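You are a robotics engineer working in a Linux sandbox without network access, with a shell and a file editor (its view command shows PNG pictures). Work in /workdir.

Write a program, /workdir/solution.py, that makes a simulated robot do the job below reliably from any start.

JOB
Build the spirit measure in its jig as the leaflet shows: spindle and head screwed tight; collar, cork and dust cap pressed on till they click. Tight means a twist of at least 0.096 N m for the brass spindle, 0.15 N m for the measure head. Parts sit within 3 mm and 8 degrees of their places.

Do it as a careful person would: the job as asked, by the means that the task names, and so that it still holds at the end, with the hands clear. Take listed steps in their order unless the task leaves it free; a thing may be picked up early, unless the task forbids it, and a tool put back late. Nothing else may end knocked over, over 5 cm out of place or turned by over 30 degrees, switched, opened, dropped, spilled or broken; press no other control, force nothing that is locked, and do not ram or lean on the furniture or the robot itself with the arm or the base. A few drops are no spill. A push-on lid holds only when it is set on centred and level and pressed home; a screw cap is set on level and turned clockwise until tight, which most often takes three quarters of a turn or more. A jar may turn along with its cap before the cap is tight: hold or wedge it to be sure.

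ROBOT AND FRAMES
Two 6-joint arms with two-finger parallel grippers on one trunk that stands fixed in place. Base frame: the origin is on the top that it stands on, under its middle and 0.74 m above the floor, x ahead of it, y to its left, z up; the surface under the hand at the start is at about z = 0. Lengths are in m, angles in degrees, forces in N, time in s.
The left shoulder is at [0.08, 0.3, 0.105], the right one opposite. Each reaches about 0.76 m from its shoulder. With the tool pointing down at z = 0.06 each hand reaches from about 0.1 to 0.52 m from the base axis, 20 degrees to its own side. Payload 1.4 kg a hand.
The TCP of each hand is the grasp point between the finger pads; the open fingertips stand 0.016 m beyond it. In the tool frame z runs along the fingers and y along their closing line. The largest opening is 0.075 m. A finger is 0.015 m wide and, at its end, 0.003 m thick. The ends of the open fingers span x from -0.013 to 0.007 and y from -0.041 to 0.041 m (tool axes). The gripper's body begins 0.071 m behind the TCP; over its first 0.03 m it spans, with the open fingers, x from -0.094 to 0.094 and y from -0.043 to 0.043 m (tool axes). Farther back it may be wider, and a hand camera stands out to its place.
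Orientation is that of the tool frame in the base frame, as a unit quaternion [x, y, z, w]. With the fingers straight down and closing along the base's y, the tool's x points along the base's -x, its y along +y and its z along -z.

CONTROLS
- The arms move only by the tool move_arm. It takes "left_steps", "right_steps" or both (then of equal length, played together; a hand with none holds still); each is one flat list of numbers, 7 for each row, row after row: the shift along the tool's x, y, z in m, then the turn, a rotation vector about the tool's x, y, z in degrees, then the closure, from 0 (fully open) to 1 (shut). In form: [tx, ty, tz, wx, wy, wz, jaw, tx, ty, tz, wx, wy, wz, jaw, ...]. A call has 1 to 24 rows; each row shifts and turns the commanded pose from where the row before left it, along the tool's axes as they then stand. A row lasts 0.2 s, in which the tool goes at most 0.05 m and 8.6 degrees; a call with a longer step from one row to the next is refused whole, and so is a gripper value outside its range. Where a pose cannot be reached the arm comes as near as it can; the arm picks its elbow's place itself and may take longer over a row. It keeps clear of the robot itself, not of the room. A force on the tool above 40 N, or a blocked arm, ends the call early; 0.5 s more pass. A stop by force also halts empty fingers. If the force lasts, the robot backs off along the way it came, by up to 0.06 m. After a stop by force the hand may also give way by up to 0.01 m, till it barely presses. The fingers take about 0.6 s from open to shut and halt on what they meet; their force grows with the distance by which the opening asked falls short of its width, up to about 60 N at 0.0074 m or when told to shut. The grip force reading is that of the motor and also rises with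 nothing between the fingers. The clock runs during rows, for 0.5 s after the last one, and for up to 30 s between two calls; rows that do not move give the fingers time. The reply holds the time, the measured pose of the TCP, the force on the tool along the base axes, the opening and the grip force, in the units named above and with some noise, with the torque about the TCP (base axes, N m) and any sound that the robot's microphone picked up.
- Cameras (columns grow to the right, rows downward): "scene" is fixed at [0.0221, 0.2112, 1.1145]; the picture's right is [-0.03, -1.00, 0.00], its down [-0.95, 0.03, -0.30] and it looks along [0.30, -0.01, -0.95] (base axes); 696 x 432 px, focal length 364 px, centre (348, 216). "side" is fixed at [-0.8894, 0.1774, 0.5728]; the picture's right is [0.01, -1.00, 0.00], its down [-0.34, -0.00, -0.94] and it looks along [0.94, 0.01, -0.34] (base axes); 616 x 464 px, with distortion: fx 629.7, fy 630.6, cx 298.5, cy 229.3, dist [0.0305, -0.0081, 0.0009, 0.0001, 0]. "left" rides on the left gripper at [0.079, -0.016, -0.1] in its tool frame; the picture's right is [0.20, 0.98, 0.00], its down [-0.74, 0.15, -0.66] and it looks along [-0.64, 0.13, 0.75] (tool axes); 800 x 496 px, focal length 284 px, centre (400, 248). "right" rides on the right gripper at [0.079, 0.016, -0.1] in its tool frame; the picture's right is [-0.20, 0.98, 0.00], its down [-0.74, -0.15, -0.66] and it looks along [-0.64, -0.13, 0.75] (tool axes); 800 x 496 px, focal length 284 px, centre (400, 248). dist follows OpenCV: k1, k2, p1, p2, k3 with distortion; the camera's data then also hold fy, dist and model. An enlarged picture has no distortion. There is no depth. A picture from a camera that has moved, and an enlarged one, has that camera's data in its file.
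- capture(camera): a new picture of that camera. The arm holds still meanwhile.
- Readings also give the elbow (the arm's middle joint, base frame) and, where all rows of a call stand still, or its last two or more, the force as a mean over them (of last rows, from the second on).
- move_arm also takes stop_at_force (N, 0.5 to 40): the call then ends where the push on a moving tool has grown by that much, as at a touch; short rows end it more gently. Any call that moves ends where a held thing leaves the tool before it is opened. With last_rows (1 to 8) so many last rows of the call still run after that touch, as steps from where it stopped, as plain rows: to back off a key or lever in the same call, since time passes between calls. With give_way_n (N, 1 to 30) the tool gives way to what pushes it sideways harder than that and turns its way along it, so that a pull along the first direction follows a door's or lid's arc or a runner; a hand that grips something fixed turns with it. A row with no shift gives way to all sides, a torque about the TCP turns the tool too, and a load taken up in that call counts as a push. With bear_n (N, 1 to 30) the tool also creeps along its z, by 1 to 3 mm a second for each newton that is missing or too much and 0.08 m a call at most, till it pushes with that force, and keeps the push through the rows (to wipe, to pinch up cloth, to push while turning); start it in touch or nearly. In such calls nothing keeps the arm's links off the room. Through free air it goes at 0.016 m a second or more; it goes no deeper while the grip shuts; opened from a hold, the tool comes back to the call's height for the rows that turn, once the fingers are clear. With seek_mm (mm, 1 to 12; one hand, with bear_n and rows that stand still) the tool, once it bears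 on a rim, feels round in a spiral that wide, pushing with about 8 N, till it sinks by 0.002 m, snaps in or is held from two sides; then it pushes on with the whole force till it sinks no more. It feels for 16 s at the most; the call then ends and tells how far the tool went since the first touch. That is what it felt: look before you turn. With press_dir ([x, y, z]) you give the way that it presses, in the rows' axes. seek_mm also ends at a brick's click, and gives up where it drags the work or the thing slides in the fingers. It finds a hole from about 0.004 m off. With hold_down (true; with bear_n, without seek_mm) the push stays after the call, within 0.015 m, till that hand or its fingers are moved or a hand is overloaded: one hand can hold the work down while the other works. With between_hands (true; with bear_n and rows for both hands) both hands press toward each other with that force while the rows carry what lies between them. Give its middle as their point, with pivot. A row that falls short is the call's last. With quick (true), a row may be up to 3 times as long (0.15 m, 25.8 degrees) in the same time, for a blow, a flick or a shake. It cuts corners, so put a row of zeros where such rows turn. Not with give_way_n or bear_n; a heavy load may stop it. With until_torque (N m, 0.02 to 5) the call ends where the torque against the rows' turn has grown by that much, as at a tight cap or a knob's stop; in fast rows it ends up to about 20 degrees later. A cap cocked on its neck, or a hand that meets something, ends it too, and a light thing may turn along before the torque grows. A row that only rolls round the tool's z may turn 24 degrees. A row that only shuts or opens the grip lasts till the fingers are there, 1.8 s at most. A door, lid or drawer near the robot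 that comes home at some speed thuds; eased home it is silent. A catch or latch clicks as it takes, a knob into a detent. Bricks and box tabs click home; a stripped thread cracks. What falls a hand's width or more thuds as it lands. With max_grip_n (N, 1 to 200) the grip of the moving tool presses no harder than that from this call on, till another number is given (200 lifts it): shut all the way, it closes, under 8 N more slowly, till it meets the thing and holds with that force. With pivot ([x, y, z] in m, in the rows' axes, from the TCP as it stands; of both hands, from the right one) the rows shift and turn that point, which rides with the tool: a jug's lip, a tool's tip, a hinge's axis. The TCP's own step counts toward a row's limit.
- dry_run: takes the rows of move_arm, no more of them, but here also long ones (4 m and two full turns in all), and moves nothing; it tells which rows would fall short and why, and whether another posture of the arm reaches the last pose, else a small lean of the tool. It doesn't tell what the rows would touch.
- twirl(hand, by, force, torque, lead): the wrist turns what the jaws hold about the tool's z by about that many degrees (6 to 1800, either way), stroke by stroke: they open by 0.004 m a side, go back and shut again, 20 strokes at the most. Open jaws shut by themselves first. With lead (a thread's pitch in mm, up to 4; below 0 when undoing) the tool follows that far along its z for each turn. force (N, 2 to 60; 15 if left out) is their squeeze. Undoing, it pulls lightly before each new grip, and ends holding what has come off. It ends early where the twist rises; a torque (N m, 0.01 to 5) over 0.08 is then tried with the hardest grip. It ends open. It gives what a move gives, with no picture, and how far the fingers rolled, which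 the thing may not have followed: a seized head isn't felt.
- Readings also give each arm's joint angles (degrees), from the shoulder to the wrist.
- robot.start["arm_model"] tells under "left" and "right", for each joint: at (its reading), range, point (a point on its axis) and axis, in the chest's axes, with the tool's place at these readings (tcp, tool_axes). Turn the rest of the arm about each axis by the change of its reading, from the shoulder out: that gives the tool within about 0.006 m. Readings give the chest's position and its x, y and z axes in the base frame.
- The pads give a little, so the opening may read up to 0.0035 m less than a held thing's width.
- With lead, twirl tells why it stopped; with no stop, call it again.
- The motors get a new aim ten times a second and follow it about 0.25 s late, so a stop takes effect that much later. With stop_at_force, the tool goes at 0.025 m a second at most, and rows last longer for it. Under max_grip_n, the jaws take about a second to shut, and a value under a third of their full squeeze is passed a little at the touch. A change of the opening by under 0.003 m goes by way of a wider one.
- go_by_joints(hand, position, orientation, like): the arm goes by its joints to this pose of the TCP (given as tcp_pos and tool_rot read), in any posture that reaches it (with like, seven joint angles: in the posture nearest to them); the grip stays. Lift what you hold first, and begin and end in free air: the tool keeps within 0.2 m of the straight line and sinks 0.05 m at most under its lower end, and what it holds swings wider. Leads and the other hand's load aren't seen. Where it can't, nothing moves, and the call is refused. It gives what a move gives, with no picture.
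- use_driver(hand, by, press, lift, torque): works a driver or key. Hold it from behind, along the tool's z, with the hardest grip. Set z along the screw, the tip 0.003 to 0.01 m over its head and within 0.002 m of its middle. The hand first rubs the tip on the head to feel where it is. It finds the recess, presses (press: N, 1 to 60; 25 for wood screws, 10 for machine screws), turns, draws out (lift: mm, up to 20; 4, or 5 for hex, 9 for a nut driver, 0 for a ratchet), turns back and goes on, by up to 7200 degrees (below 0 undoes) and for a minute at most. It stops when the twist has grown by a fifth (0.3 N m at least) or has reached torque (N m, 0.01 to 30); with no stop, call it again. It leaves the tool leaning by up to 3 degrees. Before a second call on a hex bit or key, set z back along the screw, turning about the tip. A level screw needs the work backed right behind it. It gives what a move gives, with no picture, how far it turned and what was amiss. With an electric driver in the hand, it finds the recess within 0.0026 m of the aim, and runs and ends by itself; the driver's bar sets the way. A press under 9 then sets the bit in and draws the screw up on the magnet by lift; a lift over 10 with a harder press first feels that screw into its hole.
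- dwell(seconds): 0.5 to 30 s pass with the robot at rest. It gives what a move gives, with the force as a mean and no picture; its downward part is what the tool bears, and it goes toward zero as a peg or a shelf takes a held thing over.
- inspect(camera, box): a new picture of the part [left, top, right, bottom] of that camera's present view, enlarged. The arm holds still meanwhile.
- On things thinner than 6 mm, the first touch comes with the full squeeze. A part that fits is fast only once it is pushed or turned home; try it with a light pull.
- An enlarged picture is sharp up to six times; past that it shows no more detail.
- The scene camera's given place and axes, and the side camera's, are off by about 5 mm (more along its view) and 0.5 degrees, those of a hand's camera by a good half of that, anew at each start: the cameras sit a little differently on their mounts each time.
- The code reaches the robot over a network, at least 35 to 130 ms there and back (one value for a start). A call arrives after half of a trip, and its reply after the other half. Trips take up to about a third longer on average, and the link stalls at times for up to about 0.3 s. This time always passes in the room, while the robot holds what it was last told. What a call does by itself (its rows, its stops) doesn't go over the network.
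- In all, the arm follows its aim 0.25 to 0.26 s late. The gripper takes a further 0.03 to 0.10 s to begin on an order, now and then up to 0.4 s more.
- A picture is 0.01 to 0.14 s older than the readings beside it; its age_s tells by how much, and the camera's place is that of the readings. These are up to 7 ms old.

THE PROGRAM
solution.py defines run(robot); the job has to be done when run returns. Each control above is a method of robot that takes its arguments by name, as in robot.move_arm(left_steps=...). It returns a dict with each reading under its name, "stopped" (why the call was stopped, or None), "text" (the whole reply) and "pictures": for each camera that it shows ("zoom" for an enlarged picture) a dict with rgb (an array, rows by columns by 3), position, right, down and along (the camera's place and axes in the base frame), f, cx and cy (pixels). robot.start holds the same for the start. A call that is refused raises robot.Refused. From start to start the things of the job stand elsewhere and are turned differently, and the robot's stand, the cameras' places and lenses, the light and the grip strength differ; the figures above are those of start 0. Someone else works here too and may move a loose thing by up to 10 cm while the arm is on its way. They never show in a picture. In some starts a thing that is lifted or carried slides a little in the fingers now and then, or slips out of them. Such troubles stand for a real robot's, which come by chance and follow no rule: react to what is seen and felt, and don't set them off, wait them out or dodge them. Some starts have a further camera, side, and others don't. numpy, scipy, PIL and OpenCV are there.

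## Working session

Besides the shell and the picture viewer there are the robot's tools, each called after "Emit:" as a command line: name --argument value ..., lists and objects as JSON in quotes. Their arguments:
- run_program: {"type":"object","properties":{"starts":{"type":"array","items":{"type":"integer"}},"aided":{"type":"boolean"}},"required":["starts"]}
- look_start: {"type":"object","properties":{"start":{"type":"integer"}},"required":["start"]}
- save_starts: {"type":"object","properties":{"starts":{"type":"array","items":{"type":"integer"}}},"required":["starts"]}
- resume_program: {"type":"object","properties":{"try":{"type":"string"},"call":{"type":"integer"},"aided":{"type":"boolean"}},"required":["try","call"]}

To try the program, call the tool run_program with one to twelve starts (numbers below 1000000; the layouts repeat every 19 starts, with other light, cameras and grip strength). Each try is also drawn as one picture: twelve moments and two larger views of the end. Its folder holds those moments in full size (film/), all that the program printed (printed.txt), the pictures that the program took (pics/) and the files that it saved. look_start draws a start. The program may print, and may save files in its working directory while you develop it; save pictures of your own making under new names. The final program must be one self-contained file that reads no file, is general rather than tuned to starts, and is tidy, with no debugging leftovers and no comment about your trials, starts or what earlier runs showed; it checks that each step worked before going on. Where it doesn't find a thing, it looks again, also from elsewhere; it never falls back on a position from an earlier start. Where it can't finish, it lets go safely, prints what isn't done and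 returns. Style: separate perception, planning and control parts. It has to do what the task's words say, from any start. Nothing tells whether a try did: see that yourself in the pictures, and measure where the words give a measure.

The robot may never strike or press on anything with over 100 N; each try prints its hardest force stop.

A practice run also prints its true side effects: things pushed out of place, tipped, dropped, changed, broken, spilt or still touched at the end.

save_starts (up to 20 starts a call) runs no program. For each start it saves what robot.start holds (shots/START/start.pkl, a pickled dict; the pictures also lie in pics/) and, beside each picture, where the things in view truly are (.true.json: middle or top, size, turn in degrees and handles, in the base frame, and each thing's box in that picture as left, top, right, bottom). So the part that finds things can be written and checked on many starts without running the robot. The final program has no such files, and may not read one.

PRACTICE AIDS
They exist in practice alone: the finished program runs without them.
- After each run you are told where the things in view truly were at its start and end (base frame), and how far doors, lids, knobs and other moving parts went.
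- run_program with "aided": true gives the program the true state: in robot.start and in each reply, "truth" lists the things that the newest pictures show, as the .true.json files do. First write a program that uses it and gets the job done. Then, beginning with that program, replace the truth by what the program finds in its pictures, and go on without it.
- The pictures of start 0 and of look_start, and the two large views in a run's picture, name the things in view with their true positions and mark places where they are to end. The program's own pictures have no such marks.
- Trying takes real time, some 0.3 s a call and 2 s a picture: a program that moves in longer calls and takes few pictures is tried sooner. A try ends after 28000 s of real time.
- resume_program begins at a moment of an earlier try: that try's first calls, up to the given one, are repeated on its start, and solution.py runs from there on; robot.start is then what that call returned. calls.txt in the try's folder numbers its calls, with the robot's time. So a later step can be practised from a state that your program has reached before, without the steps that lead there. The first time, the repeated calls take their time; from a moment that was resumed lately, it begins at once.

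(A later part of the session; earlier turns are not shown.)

```bash
cd /workdir; cat sol/p_builder.py; cat tmp/dev.py tmp/run_d.py mk.sh tmp/lib.py
```

```text
class Builder:
    """Leads through the job: fetches and fits each part in the leaflet's order, and makes good what goes wrong."""
    ATTEMPTS = 12

    def __init__(self, robot):
        self.room = Room(Calibration())
        self.arms = {hand: Arm(robot, hand, self.room) for hand in SIDES}
        self.lookout = Lookout(robot, self.room, self.arms)
        self.inspector = Inspector(self.room)
        self.handler = Handler(self.room, self.inspector)
        self.hands = []    # those that know where they are
        self.arm = None    # the one that is not parked

    def park(self):
        if self.arm is not None:
            self.arm.travel(parking_pose(self.room, self.arm.hand))
            self.room.arms[self.arm.hand], self.arm = self.arm.bulk(), None

    def use(self, hand):
        if self.arm is not self.arms[hand]:
            self.park()
            self.arm = self.arms[hand]
        return self.arm

    def prepare(self):
        """Finds the things on the table and the arms' errors."""
        room, lookout = self.room, self.lookout
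        lookout.find_fixtures()
        for hand in SIDES:
            self.use(hand)
        self.park()
        sight = lookout.scene_sight(3)
        lookout.note_fixtures(sight)
        lookout.survey(sight)
        for hand in sorted(SIDES, key=lambda hand: -reach_to(hand, room.jig[:3, 3])):
            if lookout.calibrate(self.use(hand)):
                self.hands.insert(0, hand)
        if not self.hands:
            raise Failure('neither hand can make out the jig')
        self.sweep(STEPS)

    def sweep(self, names):
        for hand in self.hands:
            if not all(self.room.knows(name) for name in names):
                self.lookout.sweep(self.use(hand), names)

    def refit(self, fitter):
        hand, held = plan_retake(self.room, fitter.name, self.hands)
        fitter.refit(self.use(hand), held)

    def search(self, fitter):
        """Looks for a lost part near the hand, from above, in the jig and all over the table."""
        name, room = fitter.name, self.room
        if self.arm is not None:
            self.lookout.look_around(self.arm)
        if not room.knows(name):
            self.park()
            self.lookout.survey(self.lookout.scene_sight(3))
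        if name not in room.loose:
            with suppress(Failure):
                self.refit(fitter)
        if not fitter.entered:
            self.sweep([name])

    def fetch(self, name):
        """Takes a loose part, by way of a nearer place if need be, till a hand holds it for the jig."""
        room = self.room
        for _ in range(6):
            try:
                take, put = plan_transfer(room, name, self.hands)
            except Failure:
                del room.loose[name]
                raise
            note('grasp', take.hand, take.tilt / DEG, take.heading / DEG, 'relay' if put else '')
            arm = self.use(take.hand)
            arm.set_opening(wide_opening(take.width))
            arm.travel(take.hover)
            self.lookout.look_around(arm)
            if np.linalg.norm((room.loose[name] - take.part)[:3, 3]) > 25 * MM:
                continue
            fit = self.inspector.pinpoint(arm, name)
            take = plan_grasp(room, take.hand, name, fit.pose, take.heading, take.tilt, take.grip, room.LEEWAY)
            if take is not None:
                self.handler.take(arm, name, take, fit)
                if put is None:
                    return
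                self.handler.put_down(arm, name, put)
        raise Failure(f'the {name} cannot be taken')

    def set_aside(self, name):
        self.handler.put_down(self.arm, name, plan_put_down(self.room, name, self.arm.hand, self.arm.load[1]))

    def advance(self, fitter):
        """Goes on with a part from wherever it is."""
        name, holding = fitter.name, self.arm is not None and self.arm.load is not None
        if fitter.entered:
            self.refit(fitter)
        elif holding and fitter.failures % 2 == 0:
            self.set_aside(name)
        elif holding:
            fitter.fit(self.arm)
        elif name in self.room.loose:
            self.fetch(name)
            fitter.fit(self.arm)
        else:
            self.search(fitter)

    def get_clear(self, fitter):
        """After a failure the hand rises clear of things. It leaves behind a part that has gone into the jig."""
        arm, room = self.arm, self.room
        if fitter.entered:
            room.loose.setdefault(fitter.name, room.jig @ upright(UP * fitter.entry))
        if arm.load is None or fitter.entered:
            arm.open_to(min(arm.opening + 14 * MM, FULL_OPENING))
        clear = 65 * MM
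        if np.linalg.norm((arm.pose - room.jig)[:2, 3]) < 0.06:
            clear = max(stack_top(room), fitter.entry + SHAPES[fitter.name].height * (arm.load is None)) + 14 * MM
        rise = clear - moved_spheres(arm.pose, arm.spheres())[:, 2].min()
        if rise > 0:
            arm.withdraw(UP * rise)

    def build(self, name):
        fitter = Fitter(self.room, self.inspector, name)
        for _ in range(self.ATTEMPTS):
            try:
                self.advance(fitter)
            except Failure as failure:
                note('FAILURE', name, failure); TROUBLE(name, failure)
                print(f'{name}: {failure}; trying again')
                fitter.failures += 1
                if self.arm is not None:
                    with suppress(Failure):
                        self.get_clear(fitter)
            if name in self.room.built:
                return
        raise Failure(f'the {name} could not be fitted')

    def leave(self):
        """Puts down what is still held and takes the hand away."""
        if self.arm is not None and self.arm.load is not None:
            with suppress(Exception):
                self.set_aside(next(name for name in STEPS if name not in self.room.built))
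        for _ in range(3):
            with suppress(Exception):
                self.park()

    def run(self):
        try:
            self.prepare()
            for name in STEPS:
                note('=====', name); CHECKPOINT(name)
                self.build(name)
                TRUE(name, True)
        except Exception as trouble:
            import traceback; note(traceback.format_exc())
            print(f'Stopping: {trouble}.')
        self.leave()
        undone = [name for name in STEPS if name not in self.room.built]
        print('Not fitted: ' + ', '.join(undone) + '.' if undone else 'The spirit measure is built.')

import pickle, time
np.set_printoptions(precision=2, suppress=True, linewidth=220)
LOG = []; TEXT = []; DATA = []; ROBOT = [None]; CLOCK = [0.0]
def fmt(a):
    if isinstance(a, (float, np.floating)): return '%.2f' % a
    return str(a)
def note(*words, view=None, bodies=(), others=()):
    line = '%5.0f ' % CLOCK[0] + ' '.join(fmt(w) for w in words)
    if view is not None:
        im = np.ascontiguousarray(view.rgb).clip(0, 255).astype(np.uint8)
        LOG.append(dict(text=line, jpg=cv2.imencode('.webp', im, [cv2.IMWRITE_WEBP_QUALITY, 101])[1], f=view.focal, c=view.centre, pose=view.pose, bodies=[(describe(s), p) for s, p in bodies], others=[(describe(s), p) for s, p in others]))
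        line = '[%d] ' % (len(LOG) - 1) + line
    TEXT.append(line)
def describe(s):
    for n, t in SHAPES.items():
        if t is s: return n
    if isinstance(s, Group): return ('Group', [(describe(a), p) for a, p in s.bodies])
    if isinstance(s, Fingers): return (type(s).__name__, s.half * 2)
    return (type(s).__name__,)
class Spy:
    def __init__(s, robot): s._r = robot; s.start = robot.start; s.Refused = robot.Refused; s.truth = {t['name']: t for t in robot.start.get('truth', [])}; s.n = 0; ROBOT[0] = s
    def __getattr__(s, name):
        def call(**k):
            r = getattr(s._r, name)(**k); s.n += 1
            CLOCK[0] = r.get('time_s', CLOCK[0])
            s.truth.update({t['name']: t for t in r.get('truth', [])})
            extra = [l for l in r['text'].split('\n') if l and not l.startswith(('left_', 'right_', 'time_s', 'chest')) and 'joints allow' not in l and 'stops so far' not in l] if name not in ('inspect', 'capture') else []
            if extra or r.get('stopped'): note('  call', s.n, name, str(r.get('stopped'))[:80], [e[:110] for e in extra if not e.startswith('stopped')])
            return r
        return call
def save():
    pickle.dump(LOG, open('log.pkl', 'wb')); pickle.dump(DATA, open('data.pkl', 'wb')); open('notes.txt', 'w').write('\n'.join(TEXT) + '\n')
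WORLD = {}; OVER = {}
def TRUE(name, fresh=False):
    if not ROBOT[0].truth: return
    if fresh: ROBOT[0].capture(camera='scene')
    t = ROBOT[0].truth.get(name)
    if t: note('   true', name, t['foot_top_z'], 'yaw', t['yaw'], 'tilt', t['tilt'], t['centre'][:2])
def SEEN(sight, found, room):
    T = ROBOT[0].truth; words = []
    for n, f in found.items():
        e = np.linalg.norm((f.pose - room.loose[n])[:2, 3]) * 1000 if n in room.loose else -np.linalg.norm(f.pose[:2, 3] - T[n]['centre'][:2]) * 1000 if n in T else -1
        words.append('%s %.2f/%.0f%s' % (n.split()[0 if 'seal' in n else 1], f.merit, e, '!!' if abs(e) > 25 else ''))
    note('seen:', ', '.join(words), '' if room.rest is not None else 'NO REST', view=sight.view, bodies=[(SHAPES[n], f.pose) for n, f in found.items()])
    LOG[-1]['seen'] = np.packbits(sight.seen > 0); LOG[-1]['truth'] = dict(T)
def TROUBLE(name, failure):
    TRUE(name, True); CHECKPOINT('trouble')
def CHECKPOINT(label, extra=None):
    room, arms = WORLD['room'], WORLD['arms']
    plain = lambda o, skip: {k: v for k, v in o.__dict__.items() if k not in skip}
    state = dict(n=ROBOT[0].n, cal=room.calibration.__dict__, room=plain(room, ['calibration']), more=WORLD.get('more', lambda: None)(),
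                 arms={h: (plain(a, ['robot', 'room', 'calibration', 'friction', 'load', '_reading', '_lens']), a.friction.__dict__, a.load and (describe(a.load[0]), a.load[1]),
                           {k: v for k, v in a._lens.items() if k != 'rgb'}) for h, a in arms.items()})
    WORLD.setdefault('ck', {})[ROBOT[0].n] = pickle.dumps(state)
    pickle.dump(WORLD['ck'], open('ck.pkl', 'wb')); note('checkpoint', label, 'call', ROBOT[0].n)
def restore(robot, run, n):
    state = pickle.loads(pickle.load(open('/workdir/runs/%s/ck.pkl' % run, 'rb'))[n])
    room = Room(Calibration()); room.calibration.__dict__.update(state['cal']); room.__dict__.update(state['room']); arms = {}
    for h, (d, f, load, lens) in state['arms'].items():
        a = arms[h] = Arm.__new__(Arm); a.__dict__.update(d); a.robot, a.room, a.calibration = robot, room, room.calibration
        a.friction = Friction(h); a.friction.__dict__.update(f); a.load = load and (SHAPES[load[0]], load[1]); a._reading = robot.start
        a._lens = dict(lens, rgb=np.zeros((496, 800, 3), np.uint8))
    robot.n = n
    return room, arms, state
def restore_builder(robot, run, n):
    room, arms, state = restore(robot, run, n)
    b = Builder.__new__(Builder); b.room, b.arms = room, arms; b.lookout = Lookout(robot, room, arms); b.inspector = Inspector(room); b.handler = Handler(room, b.inspector)
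    b.hands, hand, b.lookout.scene_error = state['more']; b.arm = arms.get(hand); watch(b)
    return b
def watch(b):
    WORLD.update(room=b.room, arms=b.arms, more=lambda: (b.hands, b.arm and b.arm.hand, b.lookout.scene_error))

def run(robot):
    robot = Spy(robot)
    try:
        builder = Builder(robot); watch(builder); builder.run()
    finally:
        save()
#!/bin/sh
# usage: mk.sh extra files...   builds a development solution.py
cd /workdir; cat sol/[a-y]_*.py tmp/dev.py "$@" > solution.py; python -c "import ast;ast.parse(open('solution.py').read())"
import glob,pickle,json,sys,time
for _f in sorted(glob.glob('/workdir/sol/[a-y]_*.py')): exec(compile(open(_f).read(),_f,'exec'))
np.set_printoptions(precision=2,suppress=True,linewidth=200)
def sheet(ims,cols,path='/workdir/tmp/a.png'):
    H=max(i.shape[0] for i in ims); W=max(i.shape[1] for i in ims); g=np.zeros((-(-len(ims)//cols)*H,cols*W,3),np.uint8)
    for k,i in enumerate(ims): g[k//cols*H:k//cols*H+i.shape[0],k%cols*W:k%cols*W+i.shape[1]]=i
    cv2.imwrite(path,g[...,::-1])
def draw(view,bodies,others=(),text='',flip=False,k=1):
    im=view.rgb.clip(0,255).astype(np.uint8).copy()
    if k!=1: im=cv2.resize(im,None,fx=k,fy=k,interpolation=cv2.INTER_CUBIC if k>1 else cv2.INTER_AREA)
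    for j,(s,p) in enumerate(bodies):
        o=Outline(view,s,p,[b for b in list(bodies)+list(others) if b[0] is not s])
        for q in view.pixels(apply(p,o.points))*k-.5: cv2.circle(im,tuple(int(v*16) for v in q),12,[(0,255,255),(255,0,255),(255,255,0)][j%3],-1,cv2.LINE_AA,4)
    if flip: im=im[::-1,::-1].copy()
    cv2.putText(im,text,(3,14),0,.5,(255,255,0)); return im
def revive(d):
    if isinstance(d,str): return SHAPES[d]
    if d[0]=='Group': return Group([(revive(a),p) for a,p in d[1]])
    return globals()[d[0]](*d[1:])
def load(run):
    run=sorted(glob.glob(f'/workdir/runs/{run}'))[-1]; L=pickle.load(open(run+'/log.pkl','rb'))
    for e in L:
        e['view']=lambda e=e:View(dict(rgb=cv2.imdecode(e['jpg'],1),f=e['f'],cx=e['c'][0],cy=e['c'][1]),e['pose'])
        e['bodies']=[(revive(a),p) for a,p in e['bodies']]; e['others']=[(revive(a),p) for a,p in e['others']]
    return L
def room_of(run,n=None):
    ck=pickle.load(open('/workdir/runs/%s/ck.pkl'%run,'rb')); n=n or max(ck); st=pickle.loads(ck[n])
    room=Room(Calibration()); room.calibration.__dict__.update(st['cal']); room.__dict__.update(st['room']); return room,st
def why(room,hand,pose,spheres,ignore=()):
    joints=room.calibration.motor_joints(hand,pose)
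    if joints is None:
        j=room.calibration.motor_joints(hand,pose,9)
        return 'far' if j is None else 'J%d'%np.argmax(np.maximum(LOWEST-j,j-HIGHEST))
    chain=Chain(hand,joints); links,tool=link_spheres(chain),moved_spheres(pose,spheres); bulk=tool[tool[:,3]>7*MM]
    f=dict(o=room.distances(np.vstack([tool,links[8:]]),ignore).min(),t=2*(bulk[:,2]-bulk[:,3]).min(),g=guard_distance(hand,chain.tool)-6*MM,s=gap(bulk,np.vstack([links[:5],np.r_[arm_base(hand)*[1,1,.4],.05]])),a=min(gap(np.vstack([bulk,links]),o)-.02 for n,o in room.arms.items() if n!=hand))
    k=min(f,key=f.get); return '%s%.0f'%(k,f[k]*1000)
def table(room,name,hand,tilts,grip=None,up=0):
    part=room.loose[name]; grip=grip or STEPS[name].grip
    for tilt in tilts:
        out=[why(room,hand,shifted(grasp_pose(part,stance_of(hand,part)[1]+turn*DEG,tilt*DEG,grip*MM),UP*up),hand_spheres(hand,wide_opening(SHAPES[name].width_above(grip*MM))),(name,)) for turn in range(-90,91,15)]
        print(hand,'%3d'%tilt,' '.join('%5s'%o for o in out),len(grasps(room,hand,name,part,tilt*DEG,grip*MM)))
```

```bash
cd /workdir; ls runs | tr '\n' ' '; echo; grep -l "lost its part" runs/*/notes.txt; for f in $(grep -l "lost its part" runs/*/notes.txt); do echo "== $f"; grep -B6 -A3 "lost its part" $f | cut -c1-200; done
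```

```text
002_start17 004_start4 005_start23 005_start4 005_start42 006_start4 007_start10 007_start8 008_start4 009_start0 009_start1 009_start14 009_start15 009_start5 009_start7 010_start13 010_start16 010_start9 011_start10 011_start13 011_start5 012_start10 012_start13 012_start4 012_start9 013_start1 013_start10 013_start11 013_start13 013_start2 013_start4 013_start7 013_start9 014_start0 014_start1 014_start12 014_start13 014_start15 014_start3 014_start7 014_start9 015_start0 016_start0 017_start1 018_start19 018_start20 018_start21 018_start22 018_start24 018_start25 018_start26 018_start27 018_start28 018_start29 018_start31 018_start32 019_start16 019_start30 020_start38 020_start39 020_start40 020_start41 020_start43 020_start44 020_start45 020_start46 020_start48 020_start49 020_start50 021_start38 021_start39 021_start41 021_start43 021_start44 021_start46 021_start48 021_start51 021_start52 021_start53 022_start43 023_start54 023_start55 023_start56 023_start57 023_start60 023_start61 023_start62 023_start71 023_start72 024_start15 024_start34 024_start53 024_start72 025_start110 025_start76 025_start77 025_start78 025_start83 025_start85 025_start87 025_start88 025_start91 025_start93 
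runs/013_start10/notes.txt
runs/013_start11/notes.txt
runs/013_start4/notes.txt
runs/013_start7/notes.txt
runs/013_start9/notes.txt
runs/014_start1/notes.txt
runs/021_start48/notes.txt
runs/023_start56/notes.txt
runs/025_start76/notes.txt
runs/025_start83/notes.txt
runs/025_start88/notes.txt
runs/025_start93/notes.txt
== runs/013_start10/notes.txt
  897 stroke 6 twist -0.011 h 100.64 off [-1.84  2.46] lean 1.75 w 42.80 [-1.7, -1.4, 0.6] [-0.87  0.43 -0.22  1.24  0.21  1.34]
[160]   905 stack 0.58 [ 2.48  0.21 -0.59 -0.71 -0.19 -0.1 ]
[161]   905 seat measure head 0.70 [  0.06  -0.83 105.11] [ 0.34 -0.43]
  910 shut h 105.14 off [-1.03  1.66] lean 0.91 w 42.60 [-1.1, -1.8, 0.0] [-0.53 -0.21 -0.44  0.01 -0.02 -0.59]
  910    true measure head [0.104, 0.167] yaw -108.00 tilt 1 [0.314, -0.15]
  914   call 494 move_arm stopped in row 19 (right hand): the held thing left the tool; the commanded pose []
  915 FAILURE measure head the right hand lost its part
  915   at [ 0.32 -0.15  0.12] opening 0.01
  919 checkpoint trouble call 497
[162]   919 wide
--
  998 guide 0.00 0 [-0.04  0.1  60.  ] [-0.  0.]
  998 line [-2.15  1.21 -0.02] 0.56 over 2.35
 1000 line [ 1.32 -0.38  0.28] 1.06 over 2.05
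 1002 dip h 106.78 off [-1.69 -0.08] lean 1.70 w 42.70 [-1.9, -1.3, -1.9] [-0.07  0.3  -0.44  0.1   0.07 -0.24]
 1002 checkpoint measure head in call 564
 1009   call 566 move_arm stopped in row 2 (right hand): the held thing left the tool; the commanded pose  []
 1010 FAILURE measure head the right hand lost its part
 1010   at [ 0.32 -0.16  0.12] opening 0.00
 1014 checkpoint trouble call 569
[179]  1014 wide
== runs/013_start11/notes.txt
  815 stroke 8 twist 0.080 h 101.53 off [-2.07  0.6 ] lean 0.72 w 43.30 [-8.1, 4.1, -0.3] [-0.28  1.75 -0.81  0.99  1.38  2.06]
[149]   821 stack 0.65 [-0.59  1.15 -0.74 -0.51  0.19 -0.4 ]
[150]   821 seat measure head 0.74 [  0.37  -1.02 104.8 ] [-0.9  -1.03]
  826 shut h 104.80 off [ 0.01 -0.06] lean 0.15 w 42.80 [2.7, -1.6, 0.4] [ 0.19 -0.24 -0.1  -0.51  0.04 -0.05]
  826    true measure head [0.104, 0.167] yaw 3.00 tilt 1 [0.398, 0.167]
  829   call 434 move_arm stopped in row 14 (left hand): the held thing left the tool; the commanded pose  []
  830 FAILURE measure head the left hand lost its part
  830   at [0.41 0.17 0.12] opening 0.01
  834 checkpoint trouble call 437
[151]   834 wide
== runs/013_start4/notes.txt
  195 reach [ -2.31   6.15 -49.48]
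[47]   199 locate chrome housing 0.62 [ 0.28 -2.12 -0.01] z 0.51
  199 reach [ 0.95 -3.55  0.23]
  200 reach [-0.23 -0.21  0.  ]
  203 shut chrome housing 46.80 17.10
  205   call 128 move_arm stopped in row 8 (left hand): the held thing left the tool; the commanded pose i []
  206 FAILURE chrome housing the left hand lost its part
  206   at [0.26 0.32 0.07] opening 0.02
  209 checkpoint trouble call 131
[48]   209 wide
--
  556 stroke 11 twist -0.050 h 59.33 off [-1.76  2.47] lean 0.83 w 10.80 [-5.6, -7.6, 0.0] [-0.19  2.93 -1.4   0.71  1.22  1.56]
[104]   563 stack 0.69 [ 1.71  0.97 -0.06  0.48 -0.34  0.08]
[105]   563 seat brass spindle 0.84 [ 0.05 -0.01 60.38] [ 0.18 -0.04]
  567 shut h 60.42 off [-1.19  1.21] lean 1.29 w 11.00 [3.6, 3.3, 0.8] [-0.34  0.27 -1.05 -0.    0.21 -0.22]
  567    true brass spindle [0.06, 0.114] yaw -40.00 tilt 1 [0.314, -0.051]
  571   call 342 move_arm stopped in row 17 (right hand): the held thing left the tool; the commanded pose []
  572 FAILURE brass spindle the right hand lost its part
  572   at [ 0.32 -0.05  0.11] opening 0.00
  576 checkpoint trouble call 345
[106]   576 wide
--
  594 reach [ -5.1   -5.09 -52.86]
[110]   597 locate brass spindle 0.76 [-1.3   1.39  0.04] z 60.01
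  597 reach [-0.33  2.96  0.94]
  598 reach [-0.28 -0.44  1.11]
  601 shut brass spindle 11.20 16.80
  603   call 367 move_arm stopped in row 8 (right hand): the held thing left the tool; the commanded pose  []
  604 FAILURE brass spindle the right hand lost its part
  604   at [ 0.32 -0.05  0.15] opening 0.00
  608 checkpoint trouble call 370
[111]   608 wide
== runs/013_start7/notes.txt
  801 stroke 7 twist 0.043 h 99.46 off [0.36 2.73] lean 1.15 w 43.20 [7.2, 3.4, 2.3] [-0.31 -1.49  1.28  1.22  1.45  1.81]
[147]   809 stack 0.58 [ 0.73 -0.59 -0.12 -0.17  0.36 -0.18]
[148]   809 seat measure head 0.63 [  0.05  -0.27 104.64] [-0.92  0.31]
  813 shut h 104.64 off [-0.21 -0.49] lean 0.25 w 43.30 [-0.2, -1.2, -0.2] [-0.21 -0.44 -0.26  0.12  0.02 -0.29]
  813    true measure head [0.105, 0.167] yaw -93.00 tilt 0 [0.399, -0.166]
  816   call 438 move_arm stopped in row 15 (right hand): the held thing left the tool; the commanded pose []
  817 FAILURE measure head the right hand lost its part
  817   at [ 0.4  -0.16  0.13] opening 0.01
  821 checkpoint trouble call 441
[149]   821 wide
--
  922 lag [-0.26 -1.51 -0.27  0.22 -1.01 -0.24] [ 0.02  0.08 -0.11  0.28  0.12  1.04]
  922 stroke 0 twist -0.102 h 98.65 off [ 2.14 -0.46] lean 1.82 w 42.60 [-8.2, -5.6, -6.5] [ 0.38  0.78 -1.15  1.99  0.67  0.87]
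[173]   928 stack 0.03 [ 0.63 -6.64  2.25 -0.95 -2.43  0.44]
[174]   928 seat measure head 0.04 [ -0.01  -0.   109.61] [-0.07 -0.02]
  934 shut h 109.58 off [-0.93 -1.16] lean 0.90 w 0.00 [-2.5, -1.1, -2.3] [-0.09  0.11 -0.52  0.42  0.08 -0.1 ]
  934    true measure head [-0.007, 0.05] yaw 29.00 tilt 91 [0.284, -0.206]
  939 FAILURE measure head the right hand lost its part
  939   at [ 0.39 -0.16  0.13] opening 0.00
  943 checkpoint trouble call 530
[175]   943 wide
== runs/013_start9/notes.txt
  870 stroke 7 twist 0.076 h 98.04 off [-1.97  3.  ] lean 1.75 w 42.80 [-3.8, -6.1, 0.1] [-0.31  1.66 -1.19  1.85  0.76  2.16]
[148]   878 stack 0.66 [ 2.05 -0.78 -0.47 -0.06 -0.31  0.17]
[149]   878 seat measure head 0.69 [ -0.19   0.15 105.12] [0.21 0.03]
  882 shut h 105.12 off [ 0.  -0.2] lean 0.45 w 43.20 [2.0, 1.6, -0.3] [-0.24 -0.15 -0.06 -0.1  -0.16 -0.32]
  882    true measure head [0.104, 0.167] yaw 9.00 tilt 1 [0.295, -0.058]
  888   call 457 move_arm stopped in row 2 (right hand): the held thing left the tool; the commanded pose  []
  889 FAILURE measure head the right hand lost its part
  889   at [ 0.3  -0.08  0.12] opening 0.00
  893 checkpoint trouble call 460
[150]   893 wide
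--
[169]   987 stack 0.24 [ 2.15 -9.4   0.43  0.77 -0.9   0.1 ]
  987 guide 0.00 0 [ 0.01 -0.06 60.  ] [0. 0.]
  987 line [-0.68  0.65  1.94] 0.33 over 0.37
  990 dip h 106.60 off [-0.63 -0.12] lean 1.33 w 42.60 [-2.1, -2.1, -1.6] [ 0.08  0.5  -0.38  0.01 -0.    0.16]
  990 checkpoint measure head in call 537
  994   call 538 move_arm stopped in row 16 (right hand): the held thing left the tool; the commanded pose []
  995 FAILURE measure head the right hand lost its part
== runs/014_start1/notes.txt
[44]   197 locate chrome housing 0.63 [-0.39  0.03  0.26] z 4.07
  197 reach [  3.51  -1.09 -60.83]
[45]   201 locate chrome housing 0.56 [-0.45  0.48 -0.1 ] z 3.97
  201 reach [-0.31  0.49  0.58]
  204 shut chrome housing 46.20 17.10
  207   call 139 move_arm stopped in row 9 (left hand): the held thing left the tool; the commanded pose i []
  207 FAILURE chrome housing the left hand lost its part
  207   at [ 0.02 -0.12  0.09] opening 0.02
  211 checkpoint trouble call 142
[46]   211 wide
== runs/021_start48/notes.txt
  792 reach [  3.95   2.01 -75.12]
[148]   797 locate measure head 0.57 [-0.71 -0.4   1.  ] z 1.68
  797 reach [-1.05  0.35  0.53]
  799 shut measure head 42.90 16.60
[149]   802 held measure head 0.65 [ 3.81 -0.04 19.2 ] [ 0.31 -0.04 -0.47] [-12.36  -0.53]
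  805   call 518 move_arm stopped in row 8 (right hand): the held thing left the tool; the commanded pose  ['heard: thud']
  806 FAILURE measure head the right hand lost its part
  806    true measure head [0.0, 0.062] yaw -156.00 tilt 0 [0.206, -0.158]
  806 checkpoint trouble call 520
[150]   807 seen: head 0.51/-1, collar 0.73/2, cork 0.23/472!!, cap 0.56/1 
== runs/023_start56/notes.txt
  557 reach [ -1.2    0.65 -57.16]
[115]   559 locate green seal 0.67 [-1.33  0.93  0.19] z 11.11
  559 reach [-2.15  1.15 -0.96]
  562 shut green seal 38.10 16.90
[116]   564 held green seal 0.94 [ 3.    0.07 18.26] [-0.99  0.07 -0.16] [-10.69  -0.13]
  567   call 357 move_arm stopped in row 11 (left hand): the held thing left the tool; the commanded pose  ['heard: thud']
  568 FAILURE green seal the left hand lost its part
  568    true green seal [0.0, 0.005] yaw -118.00 tilt 0 [0.437, 0.213]
  568 checkpoint trouble call 359
[117]   569 seen: green 0.74/-12 
== runs/025_start76/notes.txt
[57]   267 locate chrome housing 0.75 [ 0.05  0.06 -0.12] z 0.38
  267 reach [  0.69  -0.48 -63.29]
[58]   272 locate chrome housing 0.64 [-0.86 -0.06  0.2 ] z 0.59
  272 reach [-0.83  0.64  0.71]
  276 shut chrome housing 45.90 17.10
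  278   call 177 move_arm stopped in row 8 (left hand): the held thing left the tool; the commanded pose i []
  279 FAILURE chrome housing the left hand lost its part
  279    true chrome housing [0.0, 0.021] yaw -85.00 tilt 0 [0.346, 0.407]
  279 checkpoint trouble call 179
[59]   280 seen: housing 0.32/-3, spindle 0.62/0, red 0.40/3, green 0.41/2 
== runs/025_start83/notes.txt
[92]   519 locate red seal 0.82 [-1.26  0.43  0.2 ] z 13.62
  519 reach [-2.09  2.23  0.05]
  520 reach [ 1.18 -0.3   0.09]
  523 shut red seal 38.70 16.90
[93]   525 held red seal 0.98 [ 1.29 -0.07 17.84] [ 0.79 -0.07 -0.15] [-9.62 -0.48]
  529   call 325 move_arm stopped in row 16 (right hand): the held thing left the tool; the commanded pose []
  530 FAILURE red seal the right hand lost its part
  530    true red seal [0.059, 0.081] yaw -79.00 tilt 25 [0.4, -0.169]
  530 checkpoint trouble call 327
[94]   531 seen: head 0.60/2, cork 0.64/3, cap 0.66/2 
== runs/025_start88/notes.txt
[101]   589 locate red seal 0.77 [-2.2   0.2   0.11] z 17.90
  589 reach [-2.99  4.54 -1.24]
  591 reach [ 0.65 -0.78 -1.06]
  592 reach [-0.13  0.13 -0.66]
  595 shut red seal 37.60 16.30
  596   call 351 move_arm stopped in row 3 (right hand): the held thing left the tool; the commanded pose  []
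  596 FAILURE red seal the right hand lost its part
  596    true red seal [0.012, 0.017] yaw 2.00 tilt 0 [0.18, 0.052]
  596 checkpoint trouble call 353
[102]   600 seen: red 0.38/-10, green 0.27/1 
== runs/025_start93/notes.txt
  272 reach [  1.17  -0.22 -63.86]
[57]   278 locate chrome housing 0.61 [-1.16 -0.21  0.27] z 0.10
  278 reach [-0.47 -0.09  0.27]
  281 shut chrome housing 46.10 16.00
[58]   283 held chrome housing 0.64 [ 2.94  0.1  21.26] [ 0.16  0.1  -0.2 ] [-9.93 -0.53]
  287   call 189 move_arm stopped in row 13 (left hand): the held thing left the tool; the commanded pose  []
  288 FAILURE chrome housing the left hand lost its part
  288    true chrome housing [0.0, 0.021] yaw 27.00 tilt 180 [0.358, 0.234]
  288 checkpoint trouble call 191
[59]   289 seen: spindle 0.72/1, red 0.56/2, green 0.51/3, cork 0.69/3, cap 0.72/3 
```

```bash
cd /workdir; grep -n "housing" runs/025_start93/notes.txt | sed -n 8,30p | cut -c1-160; grep -n "seat red" runs/025_start83/notes.txt | head -4; cat tmp/sub.py; cat show.py; grep -h "\] *[0-9]* seat" runs/025*/notes.txt | awk '{n=$4" "$5; s[n]=s[n]" "$6} END{for(k in s) print k, s[k]}' | cut -c1-330
```

```text
113:  248 shut chrome housing 46.10 16.10
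114:[53]   250 held chrome housing 0.75 [ 8.67  0.21 19.8 ] [ 0.29  0.21 -0.33] [-40.81  -0.86]
119:[54]   272 seen: housing 0.30/2, cap 0.20/316!! 
120:[55]   272 locate chrome housing 0.65 [ 0.2   0.39 -0.41] z -0.03
121:[56]   272 locate chrome housing 0.69 [ 0.06  0.09 -0.13] z -0.16
123:[57]   278 locate chrome housing 0.61 [-1.16 -0.21  0.27] z 0.10
125:  281 shut chrome housing 46.10 16.00
126:[58]   283 held chrome housing 0.64 [ 2.94  0.1  21.26] [ 0.16  0.1  -0.2 ] [-9.93 -0.53]
128:  288 FAILURE chrome housing the left hand lost its part
129:  288    true chrome housing [0.0, 0.021] yaw 27.00 tilt 180 [0.358, 0.234]
132:[60]   297 seen: housing 0.30/-4, spindle 0.66/5, red 0.68/3, tube 0.72/0, green 0.59/3, head 0.61/0, collar 0.84/0, cork 0.73/0, cap 0.83/3 
135:[62]   308 locate chrome housing 0.10 [-0.47 -0.39  0.29] z 0.27
136:  308 FAILURE chrome housing the chrome housing is not where it was seen
137:  308    true chrome housing [0.0, 0.021] yaw 27.00 tilt 180 [0.358, 0.234]
140:[64]   319 seen: housing 0.30/-4, spindle 0.66/4, red 0.69/0, tube 0.72/0, green 0.59/0, head 0.60/0, collar 0.84/0, cork 0.72/0, cap 0.83/0 
142:[66]   330 seat chrome housing 0.14 [ 0.04  0.36 45.68] [-0.2   0.89]
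144:[68]   330 seat chrome housing 0.14 [-0.    0.42 46.63] [0.14 0.9 ]
152:[76]   383 seen: housing 0.29/-3, collar 0.58/2, cork 0.16/4, cap 0.68/7 
153:[77]   383 seen: housing 0.29/-3, collar 0.57/0, cork 0.17/4, cap 0.69/0 
154:[78]   394 seen: housing 0.31/-4, spindle 0.66/2, red 0.69/4, tube 0.72/0, green 0.59/0, head 0.60/2, collar 0.84/2, cork 0.73/4, cap 0.83/2 
156:[80]   406 seat chrome housing 0.09 [-0.03  0.   51.62] [-0.22 -0.06]
158:[82]   406 seat chrome housing 0.14 [ 0.05  0.28 45.57] [0.13 0.48]
166:[90]   458 seen: housing 0.30/-2, collar 0.60/1, cap 0.67/5 
239:[97]   551 seat red seal 0.32 [-1.19  1.01 71.84] [0.17 0.87]
241:[99]   551 seat red seal 0.39 [-0.9   1.49 72.75] [0.19 0.38]
258:[116]   654 seat red seal 0.30 [-1.25  0.97 71.73] [0.14 0.7 ]
260:[118]   654 seat red seal 0.35 [-0.94  1.41 72.6 ] [0.18 0.31]
def sub(path,*pairs):
    if isinstance(pairs[0],str): pairs=[pairs]
    elif isinstance(pairs[0],list): pairs=pairs[0]
    s=open(path).read()
    for a,b in pairs:
        if a not in s: print('!!! NOT FOUND in',path,repr(a[:90]))
        s=s.replace(a,b)
    open(path,'w').write(s)
def between(path,start,end,new):
    s=open(path).read(); a=s.index(start); b=s.index(end,a) if end else len(s)
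    open(path,'w').write(s[:a]+new+s[b:])
#!/usr/bin/env python3
# usage: show.py cols scale run:idx,idx ...
exec(open('/workdir/tmp/lib.py').read())
import os
if os.path.exists('/workdir/tmp/a.png'): os.remove('/workdir/tmp/a.png')
ims=[]
for a in sys.argv[3:]:
    r,ix=a.split(':'); L=load(r)
    for i in ix.split(','):
        for j in (range(int(i.split('-')[0]),int(i.split('-')[1])+1) if '-' in i else [int(i)]):
            e=L[j]; v=e['view'](); ims.append(draw(v,e['bodies'],e['others'],text=f"{r[-7:]}[{j}] "+e['text'][:60],flip=v.size[0]==800,k=float(sys.argv[2])))
sheet(ims,int(sys.argv[1]))
copper collar  0.93 0.92 0.88 0.85 0.91 0.87 0.88 0.90
red seal  0.61 0.54 0.65 0.70 0.32 0.39 0.30 0.35 0.30 0.36 0.31 0.38 0.32 0.37 0.34 0.36 0.30 0.35 0.30 0.37 0.30 0.39 0.31 0.38 0.29 0.36 0.70 0.73 0.65 0.70
dust cap  0.90 0.88 0.89 0.85 0.85 0.90 0.88 0.91
measure head  0.76 0.74 0.75 0.78 0.73 0.78 0.78 0.75 0.74 0.76 0.76 0.76 0.72 0.76 0.75 0.74 0.76 0.75 0.73 0.64 0.69 0.71 0.67 0.70 0.66 0.70 0.66 0.61 0.64 0.63 0.59 0.59 0.57 0.52 0.72 0.68 0.67 0.70 0.64 0.66 0.67 0.60 0.77 0.72 0.78 0.76 0.72 0.74 0.76 0.66 0.68 0.66 0.66 0.69 0.70 0.69 0.66 0.55 0.71 0.75 0.73 0.75 0.71 0
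return spring  0.87 0.83 0.76 0.71 0.88 0.87 0.82 0.82 0.77 0.78
chrome housing  0.72 0.56 0.58 0.53 0.61 0.56 0.59 0.54 0.68 0.14 0.14 0.09 0.14 0.10 0.10 0.09 0.11 0.09 0.13 0.10 0.10 0.09 0.09 0.10 0.14 0.09 0.15
green seal  0.90 0.93 0.94 0.91 0.94 0.92 0.93 0.93
tapered cork  0.82 0.75 0.70 0.65 0.71 0.76 0.86 0.83
brass spindle  0.78 0.79 0.78 0.80 0.80 0.76 0.78 0.80 0.76 0.77 0.78 0.79 0.72 0.75 0.73 0.74 0.72 0.70 0.72 0.78 0.75 0.71 0.72 0.82 0.78 0.81 0.78 0.82 0.82 0.81 0.82 0.81 0.74 0.79 0.75 0.79 0.78 0.81 0.74 0.78 0.82 0.77 0.79 0.79 0.80 0.75 0.79 0.74 0.71 0.74 0.75 0.69 0.70 0.71 0.75 0.73 0.71 0.73 0.71 0.70 0.72 0.72 0.73 
sight tube  0.83 0.67 0.63 0.76 0.72 0.66 0.64 0.85
push bar  0.71 0.72 0.69 0.60 0.59 0.59 0.61 0.59 0.67 0.70
```

```bash
cd /workdir; ./show.py 2 0.7 025_start93:62,76 025_start83:97,99
```

```text
(no output)
```

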